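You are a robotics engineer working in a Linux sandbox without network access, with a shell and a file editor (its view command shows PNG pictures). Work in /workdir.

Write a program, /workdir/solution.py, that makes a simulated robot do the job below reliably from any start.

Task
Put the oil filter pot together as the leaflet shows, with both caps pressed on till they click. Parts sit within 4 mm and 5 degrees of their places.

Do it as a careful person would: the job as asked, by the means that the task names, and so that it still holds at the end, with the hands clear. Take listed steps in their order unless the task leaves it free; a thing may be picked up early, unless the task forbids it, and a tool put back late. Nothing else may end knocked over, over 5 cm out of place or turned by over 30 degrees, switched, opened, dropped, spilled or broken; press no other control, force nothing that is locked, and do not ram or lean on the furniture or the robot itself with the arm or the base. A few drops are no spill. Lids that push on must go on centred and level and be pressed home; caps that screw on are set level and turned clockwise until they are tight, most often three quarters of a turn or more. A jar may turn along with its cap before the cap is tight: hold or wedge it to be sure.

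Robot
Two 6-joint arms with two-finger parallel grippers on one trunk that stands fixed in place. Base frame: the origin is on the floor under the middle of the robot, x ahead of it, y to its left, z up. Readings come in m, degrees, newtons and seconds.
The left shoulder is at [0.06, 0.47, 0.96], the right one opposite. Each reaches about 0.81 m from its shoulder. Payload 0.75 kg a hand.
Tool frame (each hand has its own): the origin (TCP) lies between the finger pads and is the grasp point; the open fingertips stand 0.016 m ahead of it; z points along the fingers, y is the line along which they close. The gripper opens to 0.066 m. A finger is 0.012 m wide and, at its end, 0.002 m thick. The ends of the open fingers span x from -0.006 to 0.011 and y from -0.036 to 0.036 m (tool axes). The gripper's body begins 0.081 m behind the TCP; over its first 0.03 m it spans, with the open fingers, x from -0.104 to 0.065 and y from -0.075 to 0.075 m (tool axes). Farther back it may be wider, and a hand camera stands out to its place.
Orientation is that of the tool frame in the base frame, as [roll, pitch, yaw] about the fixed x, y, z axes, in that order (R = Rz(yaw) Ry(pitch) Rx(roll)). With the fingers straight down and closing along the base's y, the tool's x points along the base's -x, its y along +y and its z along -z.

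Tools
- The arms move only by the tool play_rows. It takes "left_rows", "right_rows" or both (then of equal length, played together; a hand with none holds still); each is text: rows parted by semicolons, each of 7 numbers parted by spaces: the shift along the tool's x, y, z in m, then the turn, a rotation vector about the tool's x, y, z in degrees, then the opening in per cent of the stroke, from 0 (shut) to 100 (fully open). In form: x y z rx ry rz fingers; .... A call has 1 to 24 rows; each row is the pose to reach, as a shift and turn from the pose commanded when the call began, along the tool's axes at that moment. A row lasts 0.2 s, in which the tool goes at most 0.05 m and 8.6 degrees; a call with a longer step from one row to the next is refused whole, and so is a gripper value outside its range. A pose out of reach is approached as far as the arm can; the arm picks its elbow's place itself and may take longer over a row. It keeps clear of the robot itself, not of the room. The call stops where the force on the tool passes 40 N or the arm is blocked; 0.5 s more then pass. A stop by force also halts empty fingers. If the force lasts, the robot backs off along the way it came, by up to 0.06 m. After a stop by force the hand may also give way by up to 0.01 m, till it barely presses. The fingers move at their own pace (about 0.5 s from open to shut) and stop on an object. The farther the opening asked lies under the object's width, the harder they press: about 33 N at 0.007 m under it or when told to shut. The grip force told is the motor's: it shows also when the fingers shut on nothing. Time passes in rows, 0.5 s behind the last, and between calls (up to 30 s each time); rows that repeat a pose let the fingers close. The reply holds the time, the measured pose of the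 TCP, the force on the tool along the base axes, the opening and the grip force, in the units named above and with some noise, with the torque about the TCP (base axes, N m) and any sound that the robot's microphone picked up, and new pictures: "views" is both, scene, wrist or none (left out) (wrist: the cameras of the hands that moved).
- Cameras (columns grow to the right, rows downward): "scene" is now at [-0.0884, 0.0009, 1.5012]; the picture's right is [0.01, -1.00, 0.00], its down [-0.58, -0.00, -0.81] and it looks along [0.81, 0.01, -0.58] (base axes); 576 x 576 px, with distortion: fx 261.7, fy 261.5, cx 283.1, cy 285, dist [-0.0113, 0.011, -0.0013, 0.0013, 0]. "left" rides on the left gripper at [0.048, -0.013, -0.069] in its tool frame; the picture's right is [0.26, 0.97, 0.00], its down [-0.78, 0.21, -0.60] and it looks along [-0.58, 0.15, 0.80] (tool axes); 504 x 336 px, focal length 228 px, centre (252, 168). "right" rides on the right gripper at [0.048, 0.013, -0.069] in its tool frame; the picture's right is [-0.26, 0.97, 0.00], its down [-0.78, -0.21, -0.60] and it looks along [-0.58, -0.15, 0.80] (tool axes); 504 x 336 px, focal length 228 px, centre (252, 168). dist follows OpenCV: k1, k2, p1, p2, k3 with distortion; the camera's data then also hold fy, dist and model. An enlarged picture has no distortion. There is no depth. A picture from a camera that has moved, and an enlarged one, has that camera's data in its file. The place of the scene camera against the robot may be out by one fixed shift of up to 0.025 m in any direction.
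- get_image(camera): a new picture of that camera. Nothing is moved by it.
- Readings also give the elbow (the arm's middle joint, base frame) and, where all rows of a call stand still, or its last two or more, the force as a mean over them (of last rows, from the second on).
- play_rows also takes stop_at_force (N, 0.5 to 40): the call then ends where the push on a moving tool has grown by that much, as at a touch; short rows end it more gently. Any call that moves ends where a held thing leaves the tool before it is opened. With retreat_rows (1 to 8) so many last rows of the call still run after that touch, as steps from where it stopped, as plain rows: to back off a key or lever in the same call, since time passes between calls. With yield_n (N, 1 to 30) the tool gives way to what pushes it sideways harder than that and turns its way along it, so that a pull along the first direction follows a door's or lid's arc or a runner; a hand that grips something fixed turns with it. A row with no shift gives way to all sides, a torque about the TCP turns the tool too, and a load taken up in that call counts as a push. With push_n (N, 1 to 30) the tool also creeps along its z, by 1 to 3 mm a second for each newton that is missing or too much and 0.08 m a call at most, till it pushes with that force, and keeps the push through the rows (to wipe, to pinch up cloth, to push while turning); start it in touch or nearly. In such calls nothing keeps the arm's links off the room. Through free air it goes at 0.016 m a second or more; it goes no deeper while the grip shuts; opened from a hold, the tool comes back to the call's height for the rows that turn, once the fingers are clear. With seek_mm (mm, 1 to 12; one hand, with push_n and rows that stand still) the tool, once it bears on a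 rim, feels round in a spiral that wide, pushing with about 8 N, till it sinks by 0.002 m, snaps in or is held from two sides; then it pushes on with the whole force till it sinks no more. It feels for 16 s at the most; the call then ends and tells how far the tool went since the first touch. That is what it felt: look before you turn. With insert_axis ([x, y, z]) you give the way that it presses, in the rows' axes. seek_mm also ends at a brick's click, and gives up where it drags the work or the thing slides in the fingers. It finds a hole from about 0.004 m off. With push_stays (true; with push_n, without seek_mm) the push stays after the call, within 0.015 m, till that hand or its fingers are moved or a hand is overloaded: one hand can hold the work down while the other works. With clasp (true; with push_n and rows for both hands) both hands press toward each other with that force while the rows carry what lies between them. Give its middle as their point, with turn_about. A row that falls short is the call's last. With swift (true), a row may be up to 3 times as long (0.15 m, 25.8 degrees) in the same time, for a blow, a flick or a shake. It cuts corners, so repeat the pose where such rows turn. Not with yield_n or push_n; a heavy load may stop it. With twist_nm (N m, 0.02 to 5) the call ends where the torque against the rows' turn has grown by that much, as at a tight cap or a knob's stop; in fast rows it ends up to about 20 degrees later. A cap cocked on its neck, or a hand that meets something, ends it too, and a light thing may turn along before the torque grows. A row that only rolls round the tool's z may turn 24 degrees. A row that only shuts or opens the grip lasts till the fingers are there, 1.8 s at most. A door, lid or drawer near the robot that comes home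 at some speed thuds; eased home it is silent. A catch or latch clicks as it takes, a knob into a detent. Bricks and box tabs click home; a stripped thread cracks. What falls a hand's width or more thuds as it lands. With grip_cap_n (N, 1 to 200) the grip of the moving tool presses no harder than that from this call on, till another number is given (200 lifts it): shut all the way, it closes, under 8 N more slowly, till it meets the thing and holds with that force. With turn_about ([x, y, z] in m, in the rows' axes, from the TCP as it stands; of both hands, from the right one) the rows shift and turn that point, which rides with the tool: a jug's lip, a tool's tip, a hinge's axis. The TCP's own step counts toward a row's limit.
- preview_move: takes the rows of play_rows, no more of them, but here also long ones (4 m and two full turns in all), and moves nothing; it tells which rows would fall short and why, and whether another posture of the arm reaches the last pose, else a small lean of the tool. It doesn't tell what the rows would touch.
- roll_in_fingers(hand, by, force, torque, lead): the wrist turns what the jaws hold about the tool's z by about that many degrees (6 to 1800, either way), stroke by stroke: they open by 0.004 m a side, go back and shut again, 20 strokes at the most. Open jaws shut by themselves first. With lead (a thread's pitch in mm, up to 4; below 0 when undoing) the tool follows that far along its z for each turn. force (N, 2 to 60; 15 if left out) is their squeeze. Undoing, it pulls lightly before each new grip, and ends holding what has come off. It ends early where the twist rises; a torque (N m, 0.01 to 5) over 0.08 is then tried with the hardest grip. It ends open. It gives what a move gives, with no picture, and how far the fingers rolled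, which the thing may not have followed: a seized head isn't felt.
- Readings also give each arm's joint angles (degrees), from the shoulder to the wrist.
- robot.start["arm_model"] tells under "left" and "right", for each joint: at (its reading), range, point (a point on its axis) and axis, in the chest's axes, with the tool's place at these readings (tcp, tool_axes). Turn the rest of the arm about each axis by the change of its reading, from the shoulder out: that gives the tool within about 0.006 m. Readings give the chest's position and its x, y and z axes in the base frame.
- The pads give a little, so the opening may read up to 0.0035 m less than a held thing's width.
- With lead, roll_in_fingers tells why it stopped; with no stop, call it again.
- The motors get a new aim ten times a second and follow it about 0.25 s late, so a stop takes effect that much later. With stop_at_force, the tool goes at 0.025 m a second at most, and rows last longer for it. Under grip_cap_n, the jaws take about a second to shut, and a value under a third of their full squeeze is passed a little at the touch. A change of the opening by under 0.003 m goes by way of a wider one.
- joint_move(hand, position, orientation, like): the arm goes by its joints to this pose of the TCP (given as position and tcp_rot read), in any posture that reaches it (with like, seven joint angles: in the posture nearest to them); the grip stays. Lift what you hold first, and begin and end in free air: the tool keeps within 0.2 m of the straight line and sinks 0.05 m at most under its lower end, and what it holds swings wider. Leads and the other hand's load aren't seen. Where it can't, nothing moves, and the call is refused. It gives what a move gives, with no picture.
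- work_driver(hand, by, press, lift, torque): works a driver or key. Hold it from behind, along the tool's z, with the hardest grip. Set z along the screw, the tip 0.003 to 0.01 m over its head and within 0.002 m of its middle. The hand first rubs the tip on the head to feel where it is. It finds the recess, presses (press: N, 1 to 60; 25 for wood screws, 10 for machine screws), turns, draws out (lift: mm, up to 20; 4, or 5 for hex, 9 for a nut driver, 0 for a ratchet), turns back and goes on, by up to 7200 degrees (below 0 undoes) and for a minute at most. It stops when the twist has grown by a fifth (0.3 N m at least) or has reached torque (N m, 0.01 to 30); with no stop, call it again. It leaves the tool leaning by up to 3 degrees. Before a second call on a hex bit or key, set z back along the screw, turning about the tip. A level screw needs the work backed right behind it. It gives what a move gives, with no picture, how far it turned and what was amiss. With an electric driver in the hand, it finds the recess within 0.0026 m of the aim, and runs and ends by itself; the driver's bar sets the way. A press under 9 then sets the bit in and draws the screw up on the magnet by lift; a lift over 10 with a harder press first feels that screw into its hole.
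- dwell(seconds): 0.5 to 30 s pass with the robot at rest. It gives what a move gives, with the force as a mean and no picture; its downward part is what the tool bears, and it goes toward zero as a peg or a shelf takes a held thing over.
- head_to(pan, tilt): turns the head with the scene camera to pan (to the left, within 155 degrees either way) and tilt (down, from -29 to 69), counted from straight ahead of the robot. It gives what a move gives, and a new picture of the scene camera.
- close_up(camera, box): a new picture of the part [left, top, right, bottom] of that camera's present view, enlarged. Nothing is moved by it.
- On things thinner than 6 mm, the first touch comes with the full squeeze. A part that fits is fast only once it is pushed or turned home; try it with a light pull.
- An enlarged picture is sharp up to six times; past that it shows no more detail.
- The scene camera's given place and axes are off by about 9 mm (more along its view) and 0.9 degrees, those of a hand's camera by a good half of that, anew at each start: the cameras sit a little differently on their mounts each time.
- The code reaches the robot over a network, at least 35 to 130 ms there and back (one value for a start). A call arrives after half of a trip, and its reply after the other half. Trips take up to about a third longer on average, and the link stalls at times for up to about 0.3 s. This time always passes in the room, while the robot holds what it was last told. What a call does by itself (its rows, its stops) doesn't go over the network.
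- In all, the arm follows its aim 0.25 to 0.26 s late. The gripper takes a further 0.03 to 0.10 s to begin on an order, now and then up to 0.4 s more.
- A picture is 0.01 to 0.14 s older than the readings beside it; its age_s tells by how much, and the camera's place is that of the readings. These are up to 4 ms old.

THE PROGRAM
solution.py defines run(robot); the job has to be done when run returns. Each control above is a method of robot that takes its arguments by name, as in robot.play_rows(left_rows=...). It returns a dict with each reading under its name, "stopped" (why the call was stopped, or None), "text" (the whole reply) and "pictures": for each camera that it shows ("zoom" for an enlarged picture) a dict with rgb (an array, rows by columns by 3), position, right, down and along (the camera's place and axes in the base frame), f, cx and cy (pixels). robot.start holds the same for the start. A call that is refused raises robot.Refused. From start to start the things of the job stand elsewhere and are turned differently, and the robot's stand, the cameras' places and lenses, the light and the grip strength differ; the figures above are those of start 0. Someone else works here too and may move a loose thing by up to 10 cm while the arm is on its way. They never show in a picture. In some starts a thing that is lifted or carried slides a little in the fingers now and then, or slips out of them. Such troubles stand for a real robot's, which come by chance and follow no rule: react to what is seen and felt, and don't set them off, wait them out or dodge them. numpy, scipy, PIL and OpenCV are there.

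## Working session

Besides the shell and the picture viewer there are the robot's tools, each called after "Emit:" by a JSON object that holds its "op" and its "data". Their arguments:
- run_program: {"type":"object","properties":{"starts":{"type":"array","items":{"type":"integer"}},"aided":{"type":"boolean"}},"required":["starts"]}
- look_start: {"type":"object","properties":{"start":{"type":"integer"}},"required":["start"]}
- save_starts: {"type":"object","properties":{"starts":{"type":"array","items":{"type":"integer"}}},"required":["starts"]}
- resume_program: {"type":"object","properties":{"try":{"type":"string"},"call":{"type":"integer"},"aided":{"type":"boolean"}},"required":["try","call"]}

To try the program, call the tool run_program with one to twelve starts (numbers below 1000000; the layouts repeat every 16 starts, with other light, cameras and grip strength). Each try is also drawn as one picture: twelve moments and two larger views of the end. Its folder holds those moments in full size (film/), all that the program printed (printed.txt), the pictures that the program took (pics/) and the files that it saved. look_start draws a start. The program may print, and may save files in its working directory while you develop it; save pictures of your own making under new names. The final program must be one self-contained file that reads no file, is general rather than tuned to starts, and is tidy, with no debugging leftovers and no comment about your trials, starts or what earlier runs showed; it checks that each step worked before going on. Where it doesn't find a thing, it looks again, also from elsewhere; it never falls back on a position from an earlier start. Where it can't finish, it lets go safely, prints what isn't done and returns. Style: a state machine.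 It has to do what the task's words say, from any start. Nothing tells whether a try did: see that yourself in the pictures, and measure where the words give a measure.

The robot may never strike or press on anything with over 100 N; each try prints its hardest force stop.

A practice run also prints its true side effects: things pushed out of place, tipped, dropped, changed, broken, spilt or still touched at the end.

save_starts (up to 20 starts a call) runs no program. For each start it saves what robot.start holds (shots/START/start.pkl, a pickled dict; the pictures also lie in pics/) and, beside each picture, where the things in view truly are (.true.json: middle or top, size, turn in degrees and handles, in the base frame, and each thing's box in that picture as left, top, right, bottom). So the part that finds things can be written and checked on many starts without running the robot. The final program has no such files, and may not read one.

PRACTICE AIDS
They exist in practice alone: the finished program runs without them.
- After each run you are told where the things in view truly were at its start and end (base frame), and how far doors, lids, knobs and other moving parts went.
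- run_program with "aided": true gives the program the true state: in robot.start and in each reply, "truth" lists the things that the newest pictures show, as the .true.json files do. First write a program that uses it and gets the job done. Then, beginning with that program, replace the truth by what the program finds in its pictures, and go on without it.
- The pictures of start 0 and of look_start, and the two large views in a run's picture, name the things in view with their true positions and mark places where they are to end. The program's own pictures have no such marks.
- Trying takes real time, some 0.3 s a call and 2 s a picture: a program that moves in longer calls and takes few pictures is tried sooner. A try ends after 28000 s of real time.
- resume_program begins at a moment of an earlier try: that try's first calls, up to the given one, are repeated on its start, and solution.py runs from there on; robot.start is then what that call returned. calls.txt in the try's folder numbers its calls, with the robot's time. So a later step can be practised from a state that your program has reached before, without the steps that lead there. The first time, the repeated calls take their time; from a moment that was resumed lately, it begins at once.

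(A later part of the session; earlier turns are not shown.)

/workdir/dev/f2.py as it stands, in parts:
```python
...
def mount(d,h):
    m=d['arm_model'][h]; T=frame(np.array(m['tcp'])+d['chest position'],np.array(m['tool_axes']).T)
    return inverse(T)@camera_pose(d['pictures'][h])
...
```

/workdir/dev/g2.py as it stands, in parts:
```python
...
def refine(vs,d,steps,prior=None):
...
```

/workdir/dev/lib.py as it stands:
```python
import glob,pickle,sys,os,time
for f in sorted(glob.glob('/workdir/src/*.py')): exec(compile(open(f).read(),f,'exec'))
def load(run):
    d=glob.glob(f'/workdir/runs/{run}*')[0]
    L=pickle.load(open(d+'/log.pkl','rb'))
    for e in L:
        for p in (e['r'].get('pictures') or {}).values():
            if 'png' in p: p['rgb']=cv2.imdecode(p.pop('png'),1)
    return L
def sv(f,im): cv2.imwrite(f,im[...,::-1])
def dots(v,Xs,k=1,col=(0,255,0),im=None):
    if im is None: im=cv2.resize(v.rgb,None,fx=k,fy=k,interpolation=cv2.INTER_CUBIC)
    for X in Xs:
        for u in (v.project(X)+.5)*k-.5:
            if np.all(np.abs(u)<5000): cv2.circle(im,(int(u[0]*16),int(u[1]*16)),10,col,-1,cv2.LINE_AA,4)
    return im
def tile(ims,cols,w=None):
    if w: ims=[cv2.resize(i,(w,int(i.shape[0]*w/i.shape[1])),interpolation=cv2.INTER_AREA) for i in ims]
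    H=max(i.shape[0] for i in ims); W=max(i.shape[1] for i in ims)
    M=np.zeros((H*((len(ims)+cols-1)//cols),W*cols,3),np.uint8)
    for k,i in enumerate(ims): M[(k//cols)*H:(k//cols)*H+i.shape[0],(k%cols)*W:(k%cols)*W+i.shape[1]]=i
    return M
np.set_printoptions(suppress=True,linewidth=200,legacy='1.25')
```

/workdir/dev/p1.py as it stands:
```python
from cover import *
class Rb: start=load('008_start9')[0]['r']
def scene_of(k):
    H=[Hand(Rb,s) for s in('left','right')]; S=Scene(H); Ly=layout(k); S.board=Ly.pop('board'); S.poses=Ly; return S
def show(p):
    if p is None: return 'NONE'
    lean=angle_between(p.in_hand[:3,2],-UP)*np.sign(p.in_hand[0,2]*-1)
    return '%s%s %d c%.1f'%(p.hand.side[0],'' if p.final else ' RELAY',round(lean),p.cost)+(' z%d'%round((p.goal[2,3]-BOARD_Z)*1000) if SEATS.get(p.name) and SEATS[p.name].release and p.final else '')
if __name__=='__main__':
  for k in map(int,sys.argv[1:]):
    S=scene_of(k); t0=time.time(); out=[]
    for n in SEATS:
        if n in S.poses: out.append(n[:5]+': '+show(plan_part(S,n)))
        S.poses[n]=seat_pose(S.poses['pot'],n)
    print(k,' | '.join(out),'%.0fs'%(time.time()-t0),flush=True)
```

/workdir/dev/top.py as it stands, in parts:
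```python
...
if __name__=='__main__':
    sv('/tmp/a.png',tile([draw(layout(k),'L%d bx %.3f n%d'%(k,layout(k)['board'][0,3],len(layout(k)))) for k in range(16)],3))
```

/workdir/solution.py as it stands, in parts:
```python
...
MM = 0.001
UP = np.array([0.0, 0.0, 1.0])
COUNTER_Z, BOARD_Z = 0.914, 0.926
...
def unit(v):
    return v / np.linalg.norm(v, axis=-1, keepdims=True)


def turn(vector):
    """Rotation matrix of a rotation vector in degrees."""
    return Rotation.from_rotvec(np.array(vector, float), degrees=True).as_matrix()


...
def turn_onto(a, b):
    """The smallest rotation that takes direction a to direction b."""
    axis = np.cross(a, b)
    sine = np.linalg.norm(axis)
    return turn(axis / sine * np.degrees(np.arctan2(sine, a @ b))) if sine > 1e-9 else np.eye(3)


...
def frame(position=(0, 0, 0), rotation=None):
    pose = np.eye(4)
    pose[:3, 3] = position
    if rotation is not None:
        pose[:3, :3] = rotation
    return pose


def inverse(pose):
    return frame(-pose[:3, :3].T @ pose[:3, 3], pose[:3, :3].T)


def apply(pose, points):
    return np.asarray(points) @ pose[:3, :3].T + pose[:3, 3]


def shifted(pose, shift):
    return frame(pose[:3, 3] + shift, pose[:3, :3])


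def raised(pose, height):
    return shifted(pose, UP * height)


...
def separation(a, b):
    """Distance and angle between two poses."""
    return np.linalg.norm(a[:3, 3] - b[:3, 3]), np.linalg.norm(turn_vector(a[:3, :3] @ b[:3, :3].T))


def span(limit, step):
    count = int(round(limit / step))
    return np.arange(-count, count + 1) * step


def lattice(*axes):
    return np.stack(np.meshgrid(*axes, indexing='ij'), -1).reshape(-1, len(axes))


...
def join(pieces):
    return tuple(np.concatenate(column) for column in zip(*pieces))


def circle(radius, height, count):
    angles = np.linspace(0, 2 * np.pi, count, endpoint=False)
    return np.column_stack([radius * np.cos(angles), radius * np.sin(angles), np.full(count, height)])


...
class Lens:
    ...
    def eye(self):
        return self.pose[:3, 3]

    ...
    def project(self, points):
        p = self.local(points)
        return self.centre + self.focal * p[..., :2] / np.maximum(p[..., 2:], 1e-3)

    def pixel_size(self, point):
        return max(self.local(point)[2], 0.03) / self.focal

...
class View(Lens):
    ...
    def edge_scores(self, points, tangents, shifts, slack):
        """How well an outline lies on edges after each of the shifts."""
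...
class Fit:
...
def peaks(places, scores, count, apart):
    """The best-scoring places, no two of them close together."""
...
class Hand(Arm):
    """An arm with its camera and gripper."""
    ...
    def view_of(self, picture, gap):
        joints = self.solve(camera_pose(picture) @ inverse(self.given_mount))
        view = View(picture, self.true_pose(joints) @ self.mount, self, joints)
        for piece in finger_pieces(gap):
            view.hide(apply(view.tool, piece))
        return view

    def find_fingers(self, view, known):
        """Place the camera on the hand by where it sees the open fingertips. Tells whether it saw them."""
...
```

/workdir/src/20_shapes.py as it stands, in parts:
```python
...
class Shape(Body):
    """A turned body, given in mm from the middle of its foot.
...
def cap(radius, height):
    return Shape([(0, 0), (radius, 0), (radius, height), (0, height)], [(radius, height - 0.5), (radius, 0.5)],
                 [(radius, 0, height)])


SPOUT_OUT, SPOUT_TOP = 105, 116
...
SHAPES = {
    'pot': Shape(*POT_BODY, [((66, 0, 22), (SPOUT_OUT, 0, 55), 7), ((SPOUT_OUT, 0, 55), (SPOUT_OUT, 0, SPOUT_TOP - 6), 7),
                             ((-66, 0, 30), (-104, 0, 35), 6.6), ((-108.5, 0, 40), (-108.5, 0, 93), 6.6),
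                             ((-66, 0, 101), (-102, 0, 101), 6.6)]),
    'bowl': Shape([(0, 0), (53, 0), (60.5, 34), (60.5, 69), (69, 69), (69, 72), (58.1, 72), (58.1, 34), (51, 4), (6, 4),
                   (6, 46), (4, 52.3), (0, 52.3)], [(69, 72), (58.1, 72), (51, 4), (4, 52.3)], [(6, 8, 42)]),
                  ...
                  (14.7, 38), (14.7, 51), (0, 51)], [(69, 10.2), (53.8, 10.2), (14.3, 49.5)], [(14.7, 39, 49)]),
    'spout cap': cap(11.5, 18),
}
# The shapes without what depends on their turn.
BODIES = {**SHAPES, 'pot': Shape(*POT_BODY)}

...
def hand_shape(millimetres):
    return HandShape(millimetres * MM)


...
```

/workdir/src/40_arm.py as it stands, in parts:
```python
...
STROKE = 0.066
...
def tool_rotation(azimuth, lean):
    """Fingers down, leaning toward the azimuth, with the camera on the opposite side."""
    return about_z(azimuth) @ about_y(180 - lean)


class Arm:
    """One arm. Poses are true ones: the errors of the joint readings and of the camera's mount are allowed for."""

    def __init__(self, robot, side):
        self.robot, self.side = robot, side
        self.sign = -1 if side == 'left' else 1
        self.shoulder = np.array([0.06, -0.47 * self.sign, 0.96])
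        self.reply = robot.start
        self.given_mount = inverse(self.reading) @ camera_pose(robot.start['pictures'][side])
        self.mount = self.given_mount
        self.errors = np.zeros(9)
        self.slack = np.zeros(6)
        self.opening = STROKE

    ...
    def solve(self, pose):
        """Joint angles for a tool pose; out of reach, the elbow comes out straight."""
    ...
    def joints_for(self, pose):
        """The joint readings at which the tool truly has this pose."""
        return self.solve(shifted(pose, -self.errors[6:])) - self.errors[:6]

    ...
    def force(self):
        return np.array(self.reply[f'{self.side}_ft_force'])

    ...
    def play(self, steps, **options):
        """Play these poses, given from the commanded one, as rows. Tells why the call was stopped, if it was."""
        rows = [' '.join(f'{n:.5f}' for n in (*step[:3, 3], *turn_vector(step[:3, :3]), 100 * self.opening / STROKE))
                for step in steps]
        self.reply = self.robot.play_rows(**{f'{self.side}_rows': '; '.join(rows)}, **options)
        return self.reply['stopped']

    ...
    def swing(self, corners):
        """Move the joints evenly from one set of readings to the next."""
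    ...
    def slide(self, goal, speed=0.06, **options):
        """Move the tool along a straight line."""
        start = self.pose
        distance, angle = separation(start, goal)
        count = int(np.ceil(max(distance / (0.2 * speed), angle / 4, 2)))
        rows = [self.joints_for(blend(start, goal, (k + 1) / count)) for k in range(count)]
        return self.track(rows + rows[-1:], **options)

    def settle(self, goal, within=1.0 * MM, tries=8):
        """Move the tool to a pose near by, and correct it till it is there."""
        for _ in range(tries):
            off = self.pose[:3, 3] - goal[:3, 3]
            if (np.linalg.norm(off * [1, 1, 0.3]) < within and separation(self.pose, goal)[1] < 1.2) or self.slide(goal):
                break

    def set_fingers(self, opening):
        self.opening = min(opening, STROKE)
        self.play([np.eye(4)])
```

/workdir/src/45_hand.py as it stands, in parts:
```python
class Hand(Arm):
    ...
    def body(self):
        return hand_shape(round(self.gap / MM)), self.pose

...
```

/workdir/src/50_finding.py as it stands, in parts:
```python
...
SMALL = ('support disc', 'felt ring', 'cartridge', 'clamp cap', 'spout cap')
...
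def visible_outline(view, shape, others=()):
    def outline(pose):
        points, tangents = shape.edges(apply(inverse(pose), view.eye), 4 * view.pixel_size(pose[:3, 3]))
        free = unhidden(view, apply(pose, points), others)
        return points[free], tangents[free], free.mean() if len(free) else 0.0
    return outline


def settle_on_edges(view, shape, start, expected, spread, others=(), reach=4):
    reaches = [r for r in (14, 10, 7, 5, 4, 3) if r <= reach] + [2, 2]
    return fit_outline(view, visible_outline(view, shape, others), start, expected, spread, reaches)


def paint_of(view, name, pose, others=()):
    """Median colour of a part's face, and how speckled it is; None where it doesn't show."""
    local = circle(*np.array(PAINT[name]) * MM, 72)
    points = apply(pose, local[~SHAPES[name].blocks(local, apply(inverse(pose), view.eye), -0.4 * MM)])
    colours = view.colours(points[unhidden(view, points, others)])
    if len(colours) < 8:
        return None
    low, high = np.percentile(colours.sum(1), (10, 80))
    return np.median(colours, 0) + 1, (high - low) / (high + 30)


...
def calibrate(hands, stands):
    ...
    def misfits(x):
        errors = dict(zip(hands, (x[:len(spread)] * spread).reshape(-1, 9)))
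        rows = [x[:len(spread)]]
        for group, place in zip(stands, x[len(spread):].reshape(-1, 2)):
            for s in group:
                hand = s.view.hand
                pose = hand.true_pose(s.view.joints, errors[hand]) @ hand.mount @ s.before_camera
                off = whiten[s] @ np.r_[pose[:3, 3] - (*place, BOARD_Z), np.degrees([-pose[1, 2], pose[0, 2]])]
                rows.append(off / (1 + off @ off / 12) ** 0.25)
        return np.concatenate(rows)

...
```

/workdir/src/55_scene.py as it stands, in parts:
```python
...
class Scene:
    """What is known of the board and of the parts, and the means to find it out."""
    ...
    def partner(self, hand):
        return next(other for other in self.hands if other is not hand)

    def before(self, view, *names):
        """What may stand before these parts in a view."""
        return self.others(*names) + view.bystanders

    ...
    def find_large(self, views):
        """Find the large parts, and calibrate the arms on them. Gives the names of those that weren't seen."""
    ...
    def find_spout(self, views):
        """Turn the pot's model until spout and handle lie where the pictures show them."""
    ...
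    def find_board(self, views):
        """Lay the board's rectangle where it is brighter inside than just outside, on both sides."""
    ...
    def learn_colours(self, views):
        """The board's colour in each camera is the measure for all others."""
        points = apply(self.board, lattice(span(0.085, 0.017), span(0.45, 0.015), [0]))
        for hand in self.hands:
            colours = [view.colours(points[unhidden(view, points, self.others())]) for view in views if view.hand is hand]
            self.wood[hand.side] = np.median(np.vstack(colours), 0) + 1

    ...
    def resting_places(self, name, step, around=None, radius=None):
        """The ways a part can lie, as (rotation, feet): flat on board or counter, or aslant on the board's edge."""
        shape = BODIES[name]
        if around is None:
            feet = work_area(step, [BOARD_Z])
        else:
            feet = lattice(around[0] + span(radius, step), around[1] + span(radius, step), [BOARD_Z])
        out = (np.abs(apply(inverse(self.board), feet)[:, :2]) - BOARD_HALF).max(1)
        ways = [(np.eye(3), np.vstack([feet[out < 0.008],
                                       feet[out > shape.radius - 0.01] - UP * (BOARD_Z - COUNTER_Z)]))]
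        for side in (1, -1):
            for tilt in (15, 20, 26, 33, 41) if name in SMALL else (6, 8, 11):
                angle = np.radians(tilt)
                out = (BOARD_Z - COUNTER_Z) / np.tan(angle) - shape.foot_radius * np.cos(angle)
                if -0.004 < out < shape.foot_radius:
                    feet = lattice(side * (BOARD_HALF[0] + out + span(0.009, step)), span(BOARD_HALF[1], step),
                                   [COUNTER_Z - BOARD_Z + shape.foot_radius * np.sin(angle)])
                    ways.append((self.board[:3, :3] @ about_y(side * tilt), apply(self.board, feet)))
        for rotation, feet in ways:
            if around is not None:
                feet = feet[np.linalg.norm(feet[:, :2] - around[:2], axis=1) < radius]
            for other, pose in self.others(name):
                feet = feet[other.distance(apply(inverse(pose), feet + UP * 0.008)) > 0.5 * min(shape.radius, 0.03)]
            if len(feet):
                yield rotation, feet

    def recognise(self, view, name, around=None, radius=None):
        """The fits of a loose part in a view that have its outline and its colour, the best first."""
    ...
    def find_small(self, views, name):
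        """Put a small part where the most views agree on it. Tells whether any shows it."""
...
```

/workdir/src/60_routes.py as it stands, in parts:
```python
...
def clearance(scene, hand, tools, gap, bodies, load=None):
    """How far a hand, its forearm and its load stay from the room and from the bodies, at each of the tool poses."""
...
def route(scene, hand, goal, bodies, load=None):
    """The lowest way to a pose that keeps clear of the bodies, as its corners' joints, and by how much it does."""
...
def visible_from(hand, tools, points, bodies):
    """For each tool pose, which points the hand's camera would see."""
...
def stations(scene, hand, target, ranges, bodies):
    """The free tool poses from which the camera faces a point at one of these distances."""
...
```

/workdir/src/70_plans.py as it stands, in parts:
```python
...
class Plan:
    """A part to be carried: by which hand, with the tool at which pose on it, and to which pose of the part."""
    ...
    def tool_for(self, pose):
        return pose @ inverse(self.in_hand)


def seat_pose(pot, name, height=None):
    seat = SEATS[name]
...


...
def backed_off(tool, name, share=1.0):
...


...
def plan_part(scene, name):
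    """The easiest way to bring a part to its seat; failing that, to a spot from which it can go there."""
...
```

```bash
cd /workdir && python3 - <<'E'
s=open('src/40_arm.py').read()
s=s.replace('''    def __init__(self, robot, side):
        self.robot, self.side = robot, side
''','''    def __init__(self, robot, side, reply):
        self.robot, self.side, self.reply = robot, side, reply
''').replace("        self.reply = robot.start\n","")
s=s.replace('''        self.reply = self.robot.play_rows(**{f'{self.side}_rows': '; '.join(rows)}, **options)
''','''        self.reply.clear()
        self.reply.update(self.robot.play_rows(**{f'{self.side}_rows': '; '.join(rows)}, **options))
''')
s=s.replace('''the errors of the joint readings and of the camera's mount are allowed for."""''','''the errors of the joint readings and of the camera's mount are allowed for.

    reply is the robot's latest one, shared by both arms.
    """''')
open('src/40_arm.py','w').write(s)
s=open('src/20_shapes.py').read()
s=s.replace('''    'spout cap': cap(11.5, 18),
''','''    'spout cap': cap(11.5, 18),
    'spout': Shape([(0, 0), (7, 0), (7, SPOUT_TOP - 6), (5.4, SPOUT_TOP), (0, SPOUT_TOP)], [(5.4, SPOUT_TOP)],
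                   [(7, 62, SPOUT_TOP - 8)]),
''')
open('src/20_shapes.py','w').write(s)
s=open('src/50_finding.py').read()
s=s.replace('''def paint_of(''','''def refine(view, shape, expected, error, tilt, others):
    """Fit a body that lies within some error (m) and tilt (degrees) of where it is expected."""
    points, tangents, _ = visible_outline(view, shape, others)(expected)
    if len(points) < 12:
        return Fit(expected)
    points, tangents = apply(expected, points), tangents @ expected[:3, :3].T
    middle = points.mean(0)
    pixel, axes = view.pixel_size(middle), turn_onto(UP, unit(middle - view.eye))
    slack = int(np.clip(round(error / pixel / 12), 1, 3))
    deep = 2 * slack * pixel * np.linalg.norm(middle - view.eye) / shape.radius
    across = span(error, 1.5 * slack * pixel)
    shifts = lattice(across, across, span(error, deep)) @ axes.T
    scores = view.edge_scores(points, tangents, shifts, slack) - 0.08 * (shifts ** 2).sum(1) / error ** 2
    fits = [settle_on_edges(view, shape, shifted(expected, shifts[i]), expected, [error] * 3 + [tilt, tilt, 1], others,
                            2 * slack + 3) for i in peaks(shifts @ axes[:, :2], scores, 2, 5 * slack * pixel)]
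    return max(fits, key=lambda fit: fit.support)


def pose_vector(pose):
    """Place and tilt of a turned body."""
    return np.r_[pose[:3, 3], np.degrees([-pose[1, 2], pose[0, 2]])]


def combine(expected, spreads, sightings):
    """The poses of some bodies in one arm's frame that agree best with the sightings of both hands' cameras.

    sightings holds (index of the body, view, fit, whether the view is the other arm's).
    """
    count, centre = len(expected), expected[0][:3, 3]
    information = np.diag(1 / np.r_[np.ravel(spreads), [0.008] * 3, [0.8] * 2] ** 2)
    pull = np.zeros(len(information))
    for index, radius, view, fit, foreign in sightings:
        ray, lever = fit.pose[:3, 3] - view.eye, fit.pose[:3, 3] - centre
        noise = fit.covariance[:5, :5] + np.diag(np.array([0.25 * MM] * 3 + [0.3] * 2) ** 2)
        noise[:3, :3] += np.outer(ray, ray) * (0.2 * MM / radius) ** 2
        design = np.zeros((5, len(pull)))
        design[:, 5 * index:5 * index + 5] = np.eye(5)
        if foreign:
            design[:, -5:] = np.eye(5)
            design[:3, -2:] = np.radians(np.cross(np.eye(3)[:2], lever)).T
        weight = design.T @ np.linalg.inv(noise)
        information += weight @ design
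        pull += weight @ (pose_vector(fit.pose) - pose_vector(expected[index]))
    steps = np.linalg.solve(information, pull).reshape(-1, 5)[:count]
    return [frame(pose[:3, 3] + step[:3], turn([*step[3:], 0]) @ pose[:3, :3]) for pose, step in zip(expected, steps)]


def paint_of(''')
s=s.replace("np.r_[pose[:3, 3] - (*place, BOARD_Z), np.degrees([-pose[1, 2], pose[0, 2]])]","(pose_vector(pose) - (*place, BOARD_Z, 0, 0))")
open('src/50_finding.py','w').write(s)
s=open('src/55_scene.py').read()
s=s.replace('''            if around is not None:
                feet = feet[np.linalg''','''            feet = feet[apply(inverse(self.board), feet)[:, 0] > -0.145]
            if around is not None:
                feet = feet[np.linalg''')
open('src/55_scene.py','w').write(s)
E
sed -i 's/Hand(R,\([a-z]*\))/Hand(R,\1,dict(R.start))/; s/Hand(Rb,s)/Hand(Rb,s,dict(Rb.start))/' dev/s3.py dev/p1.py
cat > src/80_job.py <<'E'


# ---------------------------------------------------------------- the job

PARKED = {'left': (0.34, 0.50, 1.30, -15, 65), 'right': (0.30, -0.36, 1.32, 20, 65)}
SURVEY = {'left': [(0.34, 0.30, 1.18, -90, 30), (0.48, 0.31, 1.15, -80, 10), (0.42, 0.42, 1.17, -90, 0),
                   (0.39, 0.37, 1.16, 50, -10), (0.47, 0.38, 1.19, 100, -20)],
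          'right': [(0.28, -0.23, 1.18, 20, 15), (0.32, -0.23, 1.2, 0, 15), (0.32, -0.15, 1.14, 70, 0),
                    (0.41, -0.17, 1.14, 80, 15)]}


def stance(x, y, z, azimuth, lean):
    return frame((x, y, z), tool_rotation(azimuth, lean))


def outline_points(name, pose):
    return np.vstack([apply(pose, circle(radius, height, 12)) for radius, height in SHAPES[name].rims])


class Job:
    def __init__(self, robot):
        reply = dict(robot.start)
        self.hands = [Hand(robot, side, reply) for side in ('left', 'right')]
        self.scene = Scene(self.hands)
        self.fitted = []
        self.plan = self.host = None

    # -- helpers

    def look(self, hand, points=None):
        view = hand.look(points)
        view.bystanders = [self.scene.partner(hand).body]
        return view

    def travel(self, hand, goal, load=None):
        bodies = self.scene.others(load and load.name) + [self.scene.partner(hand).body]
        corners, spare = route(self.scene, hand, goal, bodies, load)
        note('travel', hand.side, len(corners), round(spare * 1000))
        return hand.swing(corners)

    def host_of(self, name):
        seat = SEATS[name]
        if seat.host == 'spout':
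            return seat_pose(self.scene.poses['pot'], name, 0)
        return self.scene.poses[seat.host]

    def station_observer(self):
        plan, scene = self.plan, self.scene
        observer, seat = scene.partner(plan.hand), SEATS[plan.name]
        waiting = raised(plan.goal, BOARD_Z + (seat.entry + 7) * MM - plan.goal[2, 3])
        worker = hand_shape(round(HANDLING[plan.name].width))
        bodies = scene.others(plan.name) + [(worker, plan.tool_for(waiting)), (SHAPES[plan.name], waiting)]
        obstacles = bodies + [(worker, plan.tool_for(pose)) for pose in (plan.goal, raised(waiting, 0.04))] + [plan.hand.body]
        target = np.array([*plan.goal[:2, 3], BOARD_Z + seat.entry * MM])
        tools = stations(scene, observer, target, (0.2, 0.25, 0.3), obstacles)
        if clearance(scene, observer, [observer.pose], STROKE, obstacles)[0] > 0.015:
            tools.append(observer.pose)
        part, host = (np.vstack([apply(pose, circle(radius + 0.002, height + 0.002, 10)) for radius, height in SHAPES[name].rims])
                      for name, pose in ((plan.name, waiting), (seat.host, self.host_of(plan.name))))
        seen = visible_from(observer, tools, np.vstack([part, host]), bodies)
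        rays = np.array([target - apply(tool, observer.mount[:3, 3]) for tool in tools])
        own = unit((target - apply(plan.tool_for(waiting), plan.hand.mount[:3, 3]))[:2])
        merits = np.sqrt(seen[:, :len(part)].mean(1) * seen[:, len(part):].mean(1)) - 0.8 * np.linalg.norm(rays, axis=1) \
            - 0.25 * (unit(rays)[:, :2] @ own) ** 2 + 0.08 * np.array([separation(tool, observer.pose)[0] < 0.002 for tool in tools])
        best = tools[merits.argmax()]
        note('observer', len(tools), merits.max().round(2), rays[merits.argmax()].round(2))
        if separation(best, observer.pose)[0] > 0.002:
            self.travel(observer, best)

    def measure(self, error):
        """See from both hands where the held part and its seat are. Gives the part's pose."""
        plan, scene = self.plan, self.scene
        names, expected = (plan.name, SEATS[plan.name].host), (plan.hand.pose @ plan.in_hand, self.host)
        sightings = []
        for hand in (plan.hand, scene.partner(plan.hand)):
            foreign = hand is not plan.hand
            view = self.look(hand, np.vstack([outline_points(*pair) for pair in zip(names, expected)]))
            for index, (name, pose) in enumerate(zip(names, expected)):
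                others = scene.before(view, *names) + [(SHAPES[names[1 - index]], expected[1 - index])]
                fit = refine(view, BODIES[name], pose, error + 0.004 * foreign, (5, 1.5)[index], others)
                note('  ', hand.side, name, 'sup %.2f seen %.2f' % (fit.support, fit.seen), ((pose_vector(fit.pose) - pose_vector(pose)) * [1e3, 1e3, 1e3, 1, 1]).round(1))
                sketch(view, name, fit, others)
                if fit.support > 0.55 and fit.seen > 0.2:
                    sightings.append((index, SHAPES[name].radius, view, fit, foreign))
        part, self.host = combine(expected, [[error] * 3 + [4, 4], [error] * 3 + [0.7, 0.7]], sightings)
        plan.in_hand = inverse(plan.hand.pose) @ part
        return part

    def over_seat(self, height):
        """The tool's pose that holds the part over its seat, with its foot at a height in mm above the pot's."""
        plan, host = self.plan, SEATS[self.plan.name].host
        part = plan.hand.pose @ plan.in_hand
        above = (height - (SEATS[host].home if host in SEATS else 0)) * MM
        return plan.tool_for(frame(apply(self.host, UP * above), turn_onto(part[:3, 2], self.host[:3, 2]) @ part[:3, :3]))

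    def foot_height(self):
        host = SEATS[self.plan.name].host
        return (inverse(self.host) @ self.plan.hand.pose @ self.plan.in_hand)[2, 3] / MM + (SEATS[host].home if host in SEATS else 0)

    # -- states

    def prepare(self):
        for hand in self.hands:
            hand.swing([hand.joints_for(stance(*PARKED[hand.side]))])
            found = hand.find_fingers(hand.look(), False)
            picture = hand.robot.close_up(camera=hand.side, box=[102, 30, 402, 230])['pictures']['zoom']
            note('fingers', found, hand.find_fingers(hand.view_of(picture, STROKE), found))
        return 'survey'

    def survey(self):
        views = []
        for hand in self.hands:
            for spot in SURVEY[hand.side]:
                hand.swing([hand.joints_for(stance(*spot))])
                views.append(hand.look())
        scene = self.scene
        note('missing', scene.find_large(views))
        scene.find_spout(views)
        scene.find_board(views)
        scene.learn_colours(views)
        for name in SMALL:
            note(name, scene.find_small([view for view in views if view.hand.side == 'left'], name))
        note({name: (pose[:3, 3] * 1000).round().tolist() for name, pose in scene.poses.items()})
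        return 'choose'

    def choose(self):
        if len(self.fitted) == len(SEATS):
            return 'finish'
        self.plan = plan_part(self.scene, list(SEATS)[len(self.fitted)])
        note('PLAN', self.plan.name, self.plan.hand.side, self.plan.final, round(self.plan.cost, 1))
        return 'approach'

    def approach(self):
        plan, scene = self.plan, self.scene
        hand, name = plan.hand, plan.name
        hand.opening = STROKE
        self.travel(hand, backed_off(plan.pick, name))
        pose = scene.poses[name]
        view = self.look(hand, apply(pose, circle(SHAPES[name].radius + 0.018, SHAPES[name].height / 2, 12)))
        fits = scene.recognise(view, name, pose[:3, 3], 0.02)
        note('seen', [(round(f.support, 2), round(f.seen, 2), ((pose_vector(f.pose) - pose_vector(pose)) * [1e3, 1e3, 1e3, 1, 1]).round(1)) for f in fits[:2]])
        fit = refine(view, BODIES[name], fits[0].pose, 0.004, 1.5, scene.before(view, name))
        sketch(view, name, fit, scene.before(view, name))
        note('refined', round(fit.support, 2), ((pose_vector(fit.pose) - pose_vector(pose)) * [1e3, 1e3, 1e3, 1, 1]).round(1))
        part = plan.pick @ plan.in_hand
        scene.poses[name] = frame(fit.pose[:3, 3], turn_onto(part[:3, 2], fit.pose[:3, 2]) @ part[:3, :3])
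        plan.pick = plan.tool_for(scene.poses[name])
        return 'grasp'

    def grasp(self):
        plan = self.plan
        hand, name = plan.hand, plan.name
        hand.opening = HANDLING[name].opening * MM
        hand.settle(backed_off(plan.pick, name, 0.8), 2 * MM, 3)
        hand.slide(backed_off(plan.pick, name, 0.45))
        stopped = hand.slide(raised(plan.pick, 0.003), 0.025, stop_at_force=12)
        hand.settle(plan.pick, 1.2 * MM, 3)
        note('down', stopped, ((hand.pose - plan.pick)[:3, 3] * 1000).round(1), hand.force)
        hand.set_fingers(0)
        note('gap', hand.gap, ((hand.pose - plan.pick)[:3, 3] * 1000).round(1))
        plan.in_hand = inverse(hand.pose) @ self.scene.poses[name]
        plan.in_hand[1, 3] = 0
        hand.slide(backed_off(plan.pick, name))
        note('lifted', hand.gap, hand.reply['stopped'])
        return 'carry' if plan.final else 'set_down'

    def set_down(self):
        plan = self.plan
        hand, down = plan.hand, plan.tool_for(plan.goal)
        self.travel(hand, backed_off(down, plan.name, 0.6), plan)
        hand.slide(raised(down, 0.01))
        hand.slide(raised(down, -0.005), 0.025, stop_at_force=6)
        self.scene.poses[plan.name] = plan.goal
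        hand.set_fingers(HANDLING[plan.name].opening * MM)
        hand.slide(backed_off(down, plan.name))
        return 'choose'

    def carry(self):
        plan = self.plan
        self.station_observer()
        waiting = raised(plan.goal, BOARD_Z + SEATS[plan.name].approach * MM - plan.goal[2, 3])
        self.travel(plan.hand, plan.tool_for(waiting), plan)
        self.host = self.host_of(plan.name)
        return 'align'

    def align(self):
        plan = self.plan
        seat = SEATS[plan.name]
        for error in (0.007, 0.003):
            self.measure(error)
            goal = self.over_seat(seat.entry + 7)
            note('align', ((goal - plan.hand.pose)[:3, 3] * 1000).round(1), round(separation(goal, plan.hand.pose)[1], 1))
            plan.hand.settle(goal)
        return 'insert'

    def insert(self):
        plan = self.plan
        hand, seat = plan.hand, SEATS[plan.name]
        depth = (plan.goal[2, 3] - BOARD_Z) / MM if seat.release else seat.home - 5
        hand.slide(self.over_seat(seat.entry + 3))
        note('off', ((hand.pose - self.over_seat(seat.entry + 3))[:3, 3] * 1000).round(1))
        stopped = hand.slide(self.over_seat(depth), 0.02, stop_at_force=7)
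        note('inserted', stopped, round(self.foot_height(), 1), depth, hand.force, hand.reply.get('sound'), ((hand.pose - self.over_seat(depth))[:3, 3] * 1000).round(1))
        return 'press' if plan.name in CAPS else 'release'

    def press(self):
        hand = self.plan.hand
        for k in range(8):
            hand.slide(raised(hand.pose, -0.002))
            note('press', round(self.foot_height(), 1), hand.force, [l for l in hand.reply['text'].split('\n') if 'sound' in l or 'heard' in l])
            if hand.force[2] > 28 or 'click' in hand.reply['text']:
                break
        return 'release'

    def release(self):
        plan = self.plan
        hand = plan.hand
        hand.set_fingers((HANDLING[plan.name].width + 8) * MM)
        hand.slide(raised(hand.pose, (SEATS[plan.name].approach - self.foot_height()) * MM))
        hand.set_fingers(STROKE)
        self.scene.poses[plan.name] = seat_pose(self.scene.poses['pot'], plan.name)
        self.fitted.append(plan.name)
        for looker in self.hands:
            self.look(looker, outline_points(plan.name, self.scene.poses[plan.name]))
        return 'choose'

    def finish(self):
        for hand in self.hands:
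            self.travel(hand, stance(*PARKED[hand.side]))


def run(robot):
    job, state = Job(robot), 'prepare'
    while state:
        state = getattr(job, state)()
E
cat > dev/devrun.py <<'E'


# ---- development wrapper (not part of the final program)
import pickle as _pickle, base64 as _b64, time as _time, traceback as _tb
np.set_printoptions(suppress=True, linewidth=200, legacy='1.25')
class Recorder:
    def __init__(s, robot):
        s._r = robot; s.start = robot.start; s.Refused = robot.Refused; s.log = []; s.truth = {}; s.tag = None; s.notes = []; s.snaps = []; s.sketches = []
        s._note('start', {}, robot.start)
    def _note(s, name, kw, r):
        for t in r.get('truth') or []: s.truth[t['name']] = t
        r = dict(r); r['pictures'] = {c: {**{k: v for k, v in p.items() if k != 'rgb'}, 'png': cv2.imencode('.png', p['rgb'])[1]} for c, p in (r.get('pictures') or {}).items()}
        s.log.append(dict(name=name, kw=kw, r=r, tag=s.tag))
    def __getattr__(s, name):
        def call(**kw):
            r = getattr(s._r, name)(**kw); s._note(name, kw, r); return r
        return call
    def save(s):
        _pickle.dump(s.log, open('log.pkl', 'wb')); _pickle.dump(s.snaps, open('snaps.pkl', 'wb')); _pickle.dump(s.sketches, open('sketches.pkl', 'wb'))
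        open('notes.txt', 'w').write('\n'.join(s.notes) + '\n')
_rec = None
_first = 0
def note(*a): _rec.notes.append('%d ' % (len(_rec.log) - 1 + _first) + ' '.join(map(str, a)))
def sketch(view, name, fit, others):
    p = visible_outline(view, BODIES[name], others)(fit.pose)[0]
    _rec.sketches.append((len(_rec.log) - 1, name, view.project(apply(fit.pose, p)), fit.pose, view.pose))
def _freeze(x):
    if isinstance(x, Hand): return ('hand', x.side)
    if isinstance(x, Plan): return ('plan', {k: _freeze(v) for k, v in vars(x).items()})
    return x
def _thaw(x, job):
    if isinstance(x, tuple) and x and isinstance(x[0], str) and x[0] == 'hand': return next(h for h in job.hands if h.side == x[1])
    if isinstance(x, tuple) and x and isinstance(x[0], str) and x[0] == 'plan': return Plan(**{k: _thaw(v, job) for k, v in x[1].items()})
    return x
def _snap(job):
    return _pickle.dumps(dict(job={k: _freeze(v) for k, v in vars(job).items() if k not in ('hands', 'scene', 'views')},
        scene={k: v for k, v in vars(job.scene).items() if k != 'hands'},
        hands=[{k: v for k, v in vars(h).items() if k not in ('robot', 'reply')} for h in job.hands]))
def _restore(robot, blob):
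    d = _pickle.loads(blob); start = robot.start
    robot.start = {**start, 'pictures': {s: dict(position=[0, 0, 0], right=[1, 0, 0], down=[0, 1, 0], along=[0, 0, 1]) for s in ('left', 'right')}}
    job = Job(robot)
    for h, v in zip(job.hands, d['hands']): vars(h).update(v)
    vars(job.scene).update(d['scene']); vars(job).update({k: _thaw(v, job) for k, v in d['job'].items()})
    return job
def run(robot):
    global _rec, _first
    _rec = Recorder(robot); t0 = _time.time()
    try:
        if 'RESUME' in globals(): _first, state, blob = _pickle.loads(_b64.b64decode(RESUME)); job = _restore(_rec, blob)
        else: job, state = Job(_rec), 'prepare'
        while state:
            _rec.tag = state; _rec.snaps.append((len(_rec.log) - 1 + _first, state, _snap(job)))
            note('==', state, '%.0fs cpu %.0f' % (_time.time() - t0, _time.process_time()))
            if 'STOP' in globals() and STOP(job, state): break
            state = getattr(job, state)()
    except Exception:
        note(_tb.format_exc()); raise
    finally: _rec.save()
E
cat > dev/mk.sh <<'E'
#!/bin/bash
# usage: mk.sh [-r RUN CALL [STATE]] [extra.py ...]
cd /workdir; : > /tmp/resume.py
if [ "$1" = "-r" ]; then python3 - "$2" "$3" > /tmp/resume.py <<'P'
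import sys,glob,pickle,base64
S=pickle.load(open(glob.glob(f'/workdir/runs/{sys.argv[1]}*')[0]+'/snaps.pkl','rb'))
c,_,st=sys.argv[2].partition(':')
s=[s for s in S if s[0]==int(c) and (not st or s[1]==st)][0]; print('RESUME = %r'%base64.b64encode(pickle.dumps(s))); print('resume',s[:2],file=sys.stderr)
P
shift 3; fi
cat src/*.py "$@" /tmp/resume.py dev/devrun.py > solution.py; python3 -c "import ast;ast.parse(open('solution.py').read())"
E
cat > dev/sk.py <<'E'
# sk.py RUN FROM TO [cols width]: pictures of a run with the fitted outlines
from lib import *
d=glob.glob(f'/workdir/runs/{sys.argv[1]}*')[0]; L=load(sys.argv[1]); K=pickle.load(open(d+'/sketches.pkl','rb')); first=pickle.load(open(d+'/snaps.pkl','rb'))[0][0]
ims=[]; pick=[int(x) for x in sys.argv[2].split(',')] if ',' in sys.argv[2] else range(int(sys.argv[2]),int(sys.argv[3])+1)
for i,e in enumerate(L):
    if i+first in pick and i:
        for p in e['r']['pictures'].values():
            im=cv2.resize(p['rgb'],None,fx=2,fy=2,interpolation=cv2.INTER_CUBIC)
            for n,k in enumerate([k for k in K if k[0]==i]):
                for u in (k[2]+.5)*2-.5: cv2.circle(im,(int(u[0]*16),int(u[1]*16)),26,[(0,255,0),(0,255,255),(255,0,255)][n%3],-1,cv2.LINE_AA,4)
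            cv2.putText(im,f"{i+first} {e['kw']['camera']} {e['tag']}",(5,36),0,1.2,(255,255,0),3); ims.append(im)
cols=int(sys.argv[4]) if len(sys.argv)>4 else 4
sv('/tmp/a.png',tile(ims,cols,int(sys.argv[5]) if len(sys.argv)>5 else 450)); print(len(ims))
E
dev/mk.sh
```

```text
(no output)
```

Emit:
{"op": "run_program", "data": {"starts": [11]}}

```text
start 11: the program crashed; ended at 131 s after 54 calls; force stops 0; side effects: none; picture: runs/013_start11/film.png
truly, at the start (base frame, m): oil filter pot middle [0.403, 0.116, 0.988], turned -90.0 degrees; filter bowl middle [0.337, 0.531, 0.962], turned -3.0 degrees; support disc middle [0.428, 0.299, 0.93], turned 149.0 degrees; felt filter ring middle [0.438, 0.384, 0.931], turned -90.0 degrees; charcoal cartridge middle [0.338, 0.384, 0.935], turned -90.0 degrees; mesh strainer middle [0.387, -0.099, 0.941], turned -90.0 degrees; oil pot lid middle [0.386, -0.271, 0.951], turned -90.0 degrees; clamp cap middle [0.523, 0.408, 0.921], turned -98.0 degrees; spout cap middle [0.276, 0.296, 0.923], turned 2.0 degrees; oil pot leaflet middle [0.41, -0.628, 1.047], turned -87.0 degrees; oil pot board middle [0.388, 0.119, 0.92], turned -90.0 degrees; sheet of paper towel middle [0.605, -0.46, 0.914], its own corners [[0.53, -0.32, 0.914], [0.53, -0.6, 0.914], [0.68, -0.6, 0.914], [0.68, -0.32, 0.915]], 100% lying open; tongs middle [0.6, 0.245, 0.929], turned -86.0 degrees; deep fryer heat dial middle [0.698, -0.565, 1.004], turned to 270.0 degrees (shut 270.0, open 0.0); corner drawer middle [0.477, -0.609, 0.772], slid to 0.0 (shut 0.0, open 0.38)
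truly, at the end (base frame, m): oil filter pot middle [0.403, 0.116, 0.988], turned -90.0 degrees; filter bowl middle [0.404, 0.118, 1.018], turned 155.0 degrees; support disc middle [0.428, 0.299, 0.93], turned 149.0 degrees; felt filter ring middle [0.438, 0.384, 0.931], turned -90.0 degrees; charcoal cartridge middle [0.338, 0.384, 0.935], turned -90.0 degrees; mesh strainer middle [0.387, -0.099, 0.941], turned -90.0 degrees; oil pot lid middle [0.386, -0.271, 0.951], turned -90.0 degrees; clamp cap middle [0.523, 0.408, 0.921], turned -98.0 degrees; spout cap middle [0.276, 0.296, 0.923], turned 2.0 degrees; tongs middle [0.6, 0.245, 0.929], turned -86.0 degrees; oil pot board middle [0.388, 0.119, 0.92], turned -90.0 degrees; utensil drawer middle [0.477, 0.382, 0.772], slid to 0.0 (shut 0.0, open 0.38); skimmer middle [0.59, -0.1, 0.923], turned -92.0 degrees; fork middle [0.595, 0.525, 0.925], turned 78.0 degrees; middle drawer middle [0.477, -0.114, 0.772], slid to 0.0 (shut 0.0, open 0.38); serving plate middle [0.785, 0.225, 0.926], turned -90.0 degrees
truly, parts that move: deep fryer heat dial turns from 270 (shut) to 0 (open) degrees: 270 at the start, 270 to 270 on the way, 270 at the end; corner drawer slides from 0 (shut) to 380 (open) mm: 0 at the start, 0 to 0 on the way, 0 at the end; utensil drawer slides from 0 (shut) to 380 (open) mm: 0 at the start, 0 to 0 on the way, 0 at the end; middle drawer slides from 0 (shut) to 380 (open) mm: 0 at the start, 0 to 0 on the way, 0 at the end
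Traceback (most recent call last):
  File "solution.py", line 1602, in run
    state = getattr(job, state)()
  File "solution.py", line 1453, in approach
    fit = refine(view, BODIES[name], fits[0].pose, 0.004, 1.5, scene.before(view, name))
                                     ~~~~^^^
IndexError: list index out of range
```

```bash
cd /workdir; cat runs/013*/notes.txt | cut -c1-220
```

```text
0 == prepare 0s cpu 1
3 fingers True True
6 fingers True True
6 == survey 22s cpu 1
25 missing []
25 support disc True
25 felt ring True
25 cartridge True
25 clamp cap True
25 spout cap True
25 {'strainer': [390.0, -105.0, 926.0], 'pot': [407.0, 111.0, 926.0], 'lid': [387.0, -277.0, 926.0], 'bowl': [345.0, 522.0, 926.0], 'support disc': [436.0, 289.0, 925.0], 'felt ring': [446.0, 374.0, 925.0], 'cartridge': 
25 == choose 123s cpu 35
25 PLAN bowl left True 0.9
25 == approach 128s cpu 40
25 travel left 1 10
27 seen [(0.87, 0.75, array([-0.7,  0.4, -0.1, -0.3, -0.1]))]
27 refined 0.87 [-0.7  0.3 -0.1 -0.3 -0.1]
27 == grasp 173s cpu 41
31 down None [-0.4  1.  -1. ] [0.5 0.2 2.5]
32 gap 0.0111 [-0.5  1.  -1.6]
33 lifted 0.0111 None
33 == carry 191s cpu 41
33 observer 20 0.2 [ 0.03  0.24 -0.08]
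33 travel right 1 11
34 travel left 2 3
36 == align 219s cpu 41
37    left bowl sup 0.85 seen 0.28 [-0.2  0.2 -0.   0.1  0.6]
37    left pot sup 0.00 seen 0.00 [0. 0. 0. 0. 0.]
38    right bowl sup 0.76 seen 0.81 [ 1.   0.3  2.9 -0.4  0.3]
38    right pot sup 0.60 seen 0.56 [ 1.1 -0.9  1.5  0.1  0.4]
38 align [ 0.7  1.3 -1.7] 1.2
42    left bowl sup 0.88 seen 0.28 [ 0.3 -0.2  0.3  0.   0.1]
42    left pot sup 0.00 seen 0.00 [0. 0. 0. 0. 0.]
43    right bowl sup 0.80 seen 0.81 [ 1.6 -0.9  3.9  0.  -0.1]
43    right pot sup 0.61 seen 0.55 [ 1.4 -1.4  3.2 -0.  -0.3]
43 align [-0.4 -0.3  0.1] 0.6
43 == insert 241s cpu 43
44 off [ 2.5 -1.2  1.4]
45 inserted None 55.1 50.5 [ 3.8 -4.5  1. ] None [0.2 1.  4.5]
45 == release 259s cpu 43
50 == choose 272s cpu 43
50 PLAN support disc left True 4.3
50 == approach 276s cpu 48
50 travel left 3 4
54 seen []
54 Traceback (most recent call last):
  File "solution.py", line 1602, in run
    state = getattr(job, state)()
  File "solution.py", line 1453, in approach
    fit = refine(view, BODIES[name], fits[0].pose, 0.004, 1.5, scene.before(view, name))
                                     ~~~~^^^
IndexError: list index out of range
```

```bash
cd /workdir/dev; python3 sk.py 013 26 54 3 560; ls -la --time-style=full-iso ../runs/013_start11 ../runs/013_start11/film | cut -c30- | head -40; cat ../runs/013_start11/calls.txt | cut -c1-60 | tail -32; nproc; uptime
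```

```text
8


4096 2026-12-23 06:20:50.746790407 +0000 .
4096 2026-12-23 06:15:14.274790407 +0000 ..
1068 1970-01-01 00:00:00.000000000 +0000 calls.txt
4096 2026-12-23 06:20:50.706790407 +0000 film
4813 1970-01-01 00:00:00.000000000 +0000 film.png
4183 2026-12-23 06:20:31.830790407 +0000 log.pkl
2077 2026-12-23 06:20:31.836178561 +0000 notes.txt
4096 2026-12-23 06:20:31.463686483 +0000 pics
 541 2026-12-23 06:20:31.836178561 +0000 printed.txt
9294 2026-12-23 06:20:31.836058901 +0000 sketches.pkl
7442 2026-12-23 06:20:31.835815878 +0000 snaps.pkl
7943 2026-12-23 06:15:14.284037023 +0000 solution.py



96 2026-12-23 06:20:50.706790407 +0000 .
96 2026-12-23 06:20:50.746790407 +0000 ..
07 1970-01-01 00:00:00.000000000 +0000 00_0s.png
33 1970-01-01 00:00:00.000000000 +0000 01_8s.png
40 1970-01-01 00:00:00.000000000 +0000 02_23s.png
48 1970-01-01 00:00:00.000000000 +0000 03_30s.png
68 1970-01-01 00:00:00.000000000 +0000 04_36s.png
92 1970-01-01 00:00:00.000000000 +0000 05_73s.png
55 1970-01-01 00:00:00.000000000 +0000 06_85s.png
84 1970-01-01 00:00:00.000000000 +0000 07_90s.png
62 1970-01-01 00:00:00.000000000 +0000 08_97s.png
57 1970-01-01 00:00:00.000000000 +0000 09_106s.png
35 1970-01-01 00:00:00.000000000 +0000 10_131s.png
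25 1970-01-01 00:00:00.000000000 +0000 11_131s.png
23 36.1 s get_image
24 37.9 s play_rows
25 38.0 s get_image
26 72.9 s play_rows
27 73.0 s close_up
28 74.6 s play_rows
29 75.8 s play_rows
30 77.7 s play_rows
31 78.9 s play_rows
32 79.9 s play_rows
33 81.9 s play_rows
34 84.8 s play_rows
35 90.3 s play_rows
36 94.7 s play_rows
37 94.7 s get_image
38 95.1 s close_up
39 96.8 s play_rows
40 98.0 s play_rows
41 99.1 s play_rows
42 99.2 s get_image
43 99.7 s close_up
44 101.4 s play_rows
45 106.2 s play_rows
46 107.2 s play_rows
47 109.6 s play_rows
48 110.5 s play_rows
49 110.6 s close_up
50 110.7 s close_up
51 121.0 s play_rows
52 126.4 s play_rows
53 131.4 s play_rows
54 131.5 s close_up
2
 06:21:06 up  1:45,  0 users,  load average: 0.19, 0.35, 0.44
```

View /tmp/a.png

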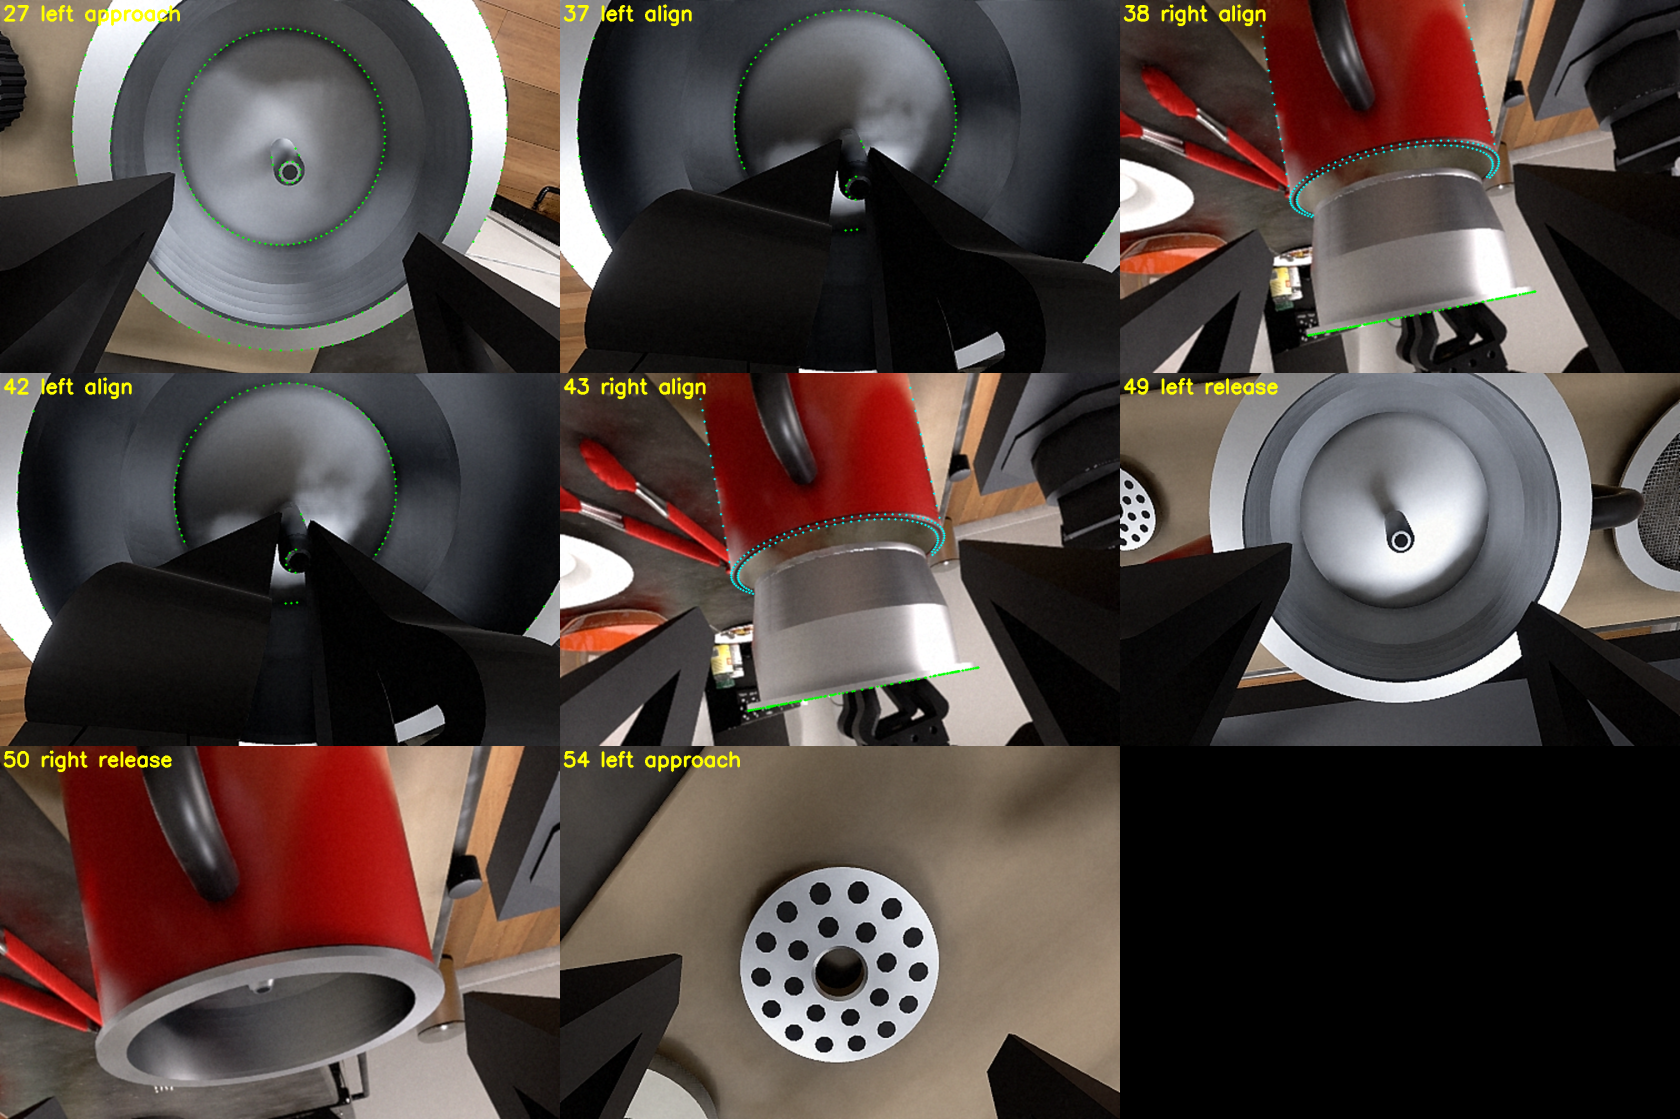

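```bash
cd /workdir
cat > dev/off.py <<'E'
# offline: rebuild the job at a snapshot and the view of a call
from lib import *
exec(open('/workdir/dev/devrun.py').read().split('def run(robot)')[0])
def note(*a): print(*a)
def sketch(*a): pass
class Stub:
    pass
def at(run,call):
    d=glob.glob(f'/workdir/runs/{run}*')[0]; L=load(run); S=_pickle.load(open(d+'/snaps.pkl','rb')); first=S[0][0]
    s=[s for s in S if s[0]<call][-1]; r=Stub(); r.start=[e['r'] for e in L[:call-first+1] if 'left_position' in e['r']][-1]
    job=_restore(r,s[2]); e=L[call-first]; view=None
    if e['r']['pictures']:
        h=[h for h in job.hands if h.side==e['kw']['camera']][0]
        view=h.view_of(list(e['r']['pictures'].values())[0],h.gap); view.bystanders=[job.scene.partner(h).body]
    return job,view
E
cd dev; python3 - <<'E'
from off import *
job,v=at('013',54); S=job.scene; n='support disc'
f=refine(v,SHAPES[n],S.poses[n],.008,2,[]); p=paint_of(v,n,f.pose); print(f.support,f.seen,p[0]/S.wood['left'],p[1],(f.pose-S.poses[n])[:3,3],S.wood)
E
```

```text
0.822489358656491 1.0 [0.2919708  0.33613445 0.435     ] 0.862094395280236 [-0.00228735  0.00302451  0.00007468] {'left': array([137., 119., 100.]), 'right': array([145. , 123. , 100.5])}
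```

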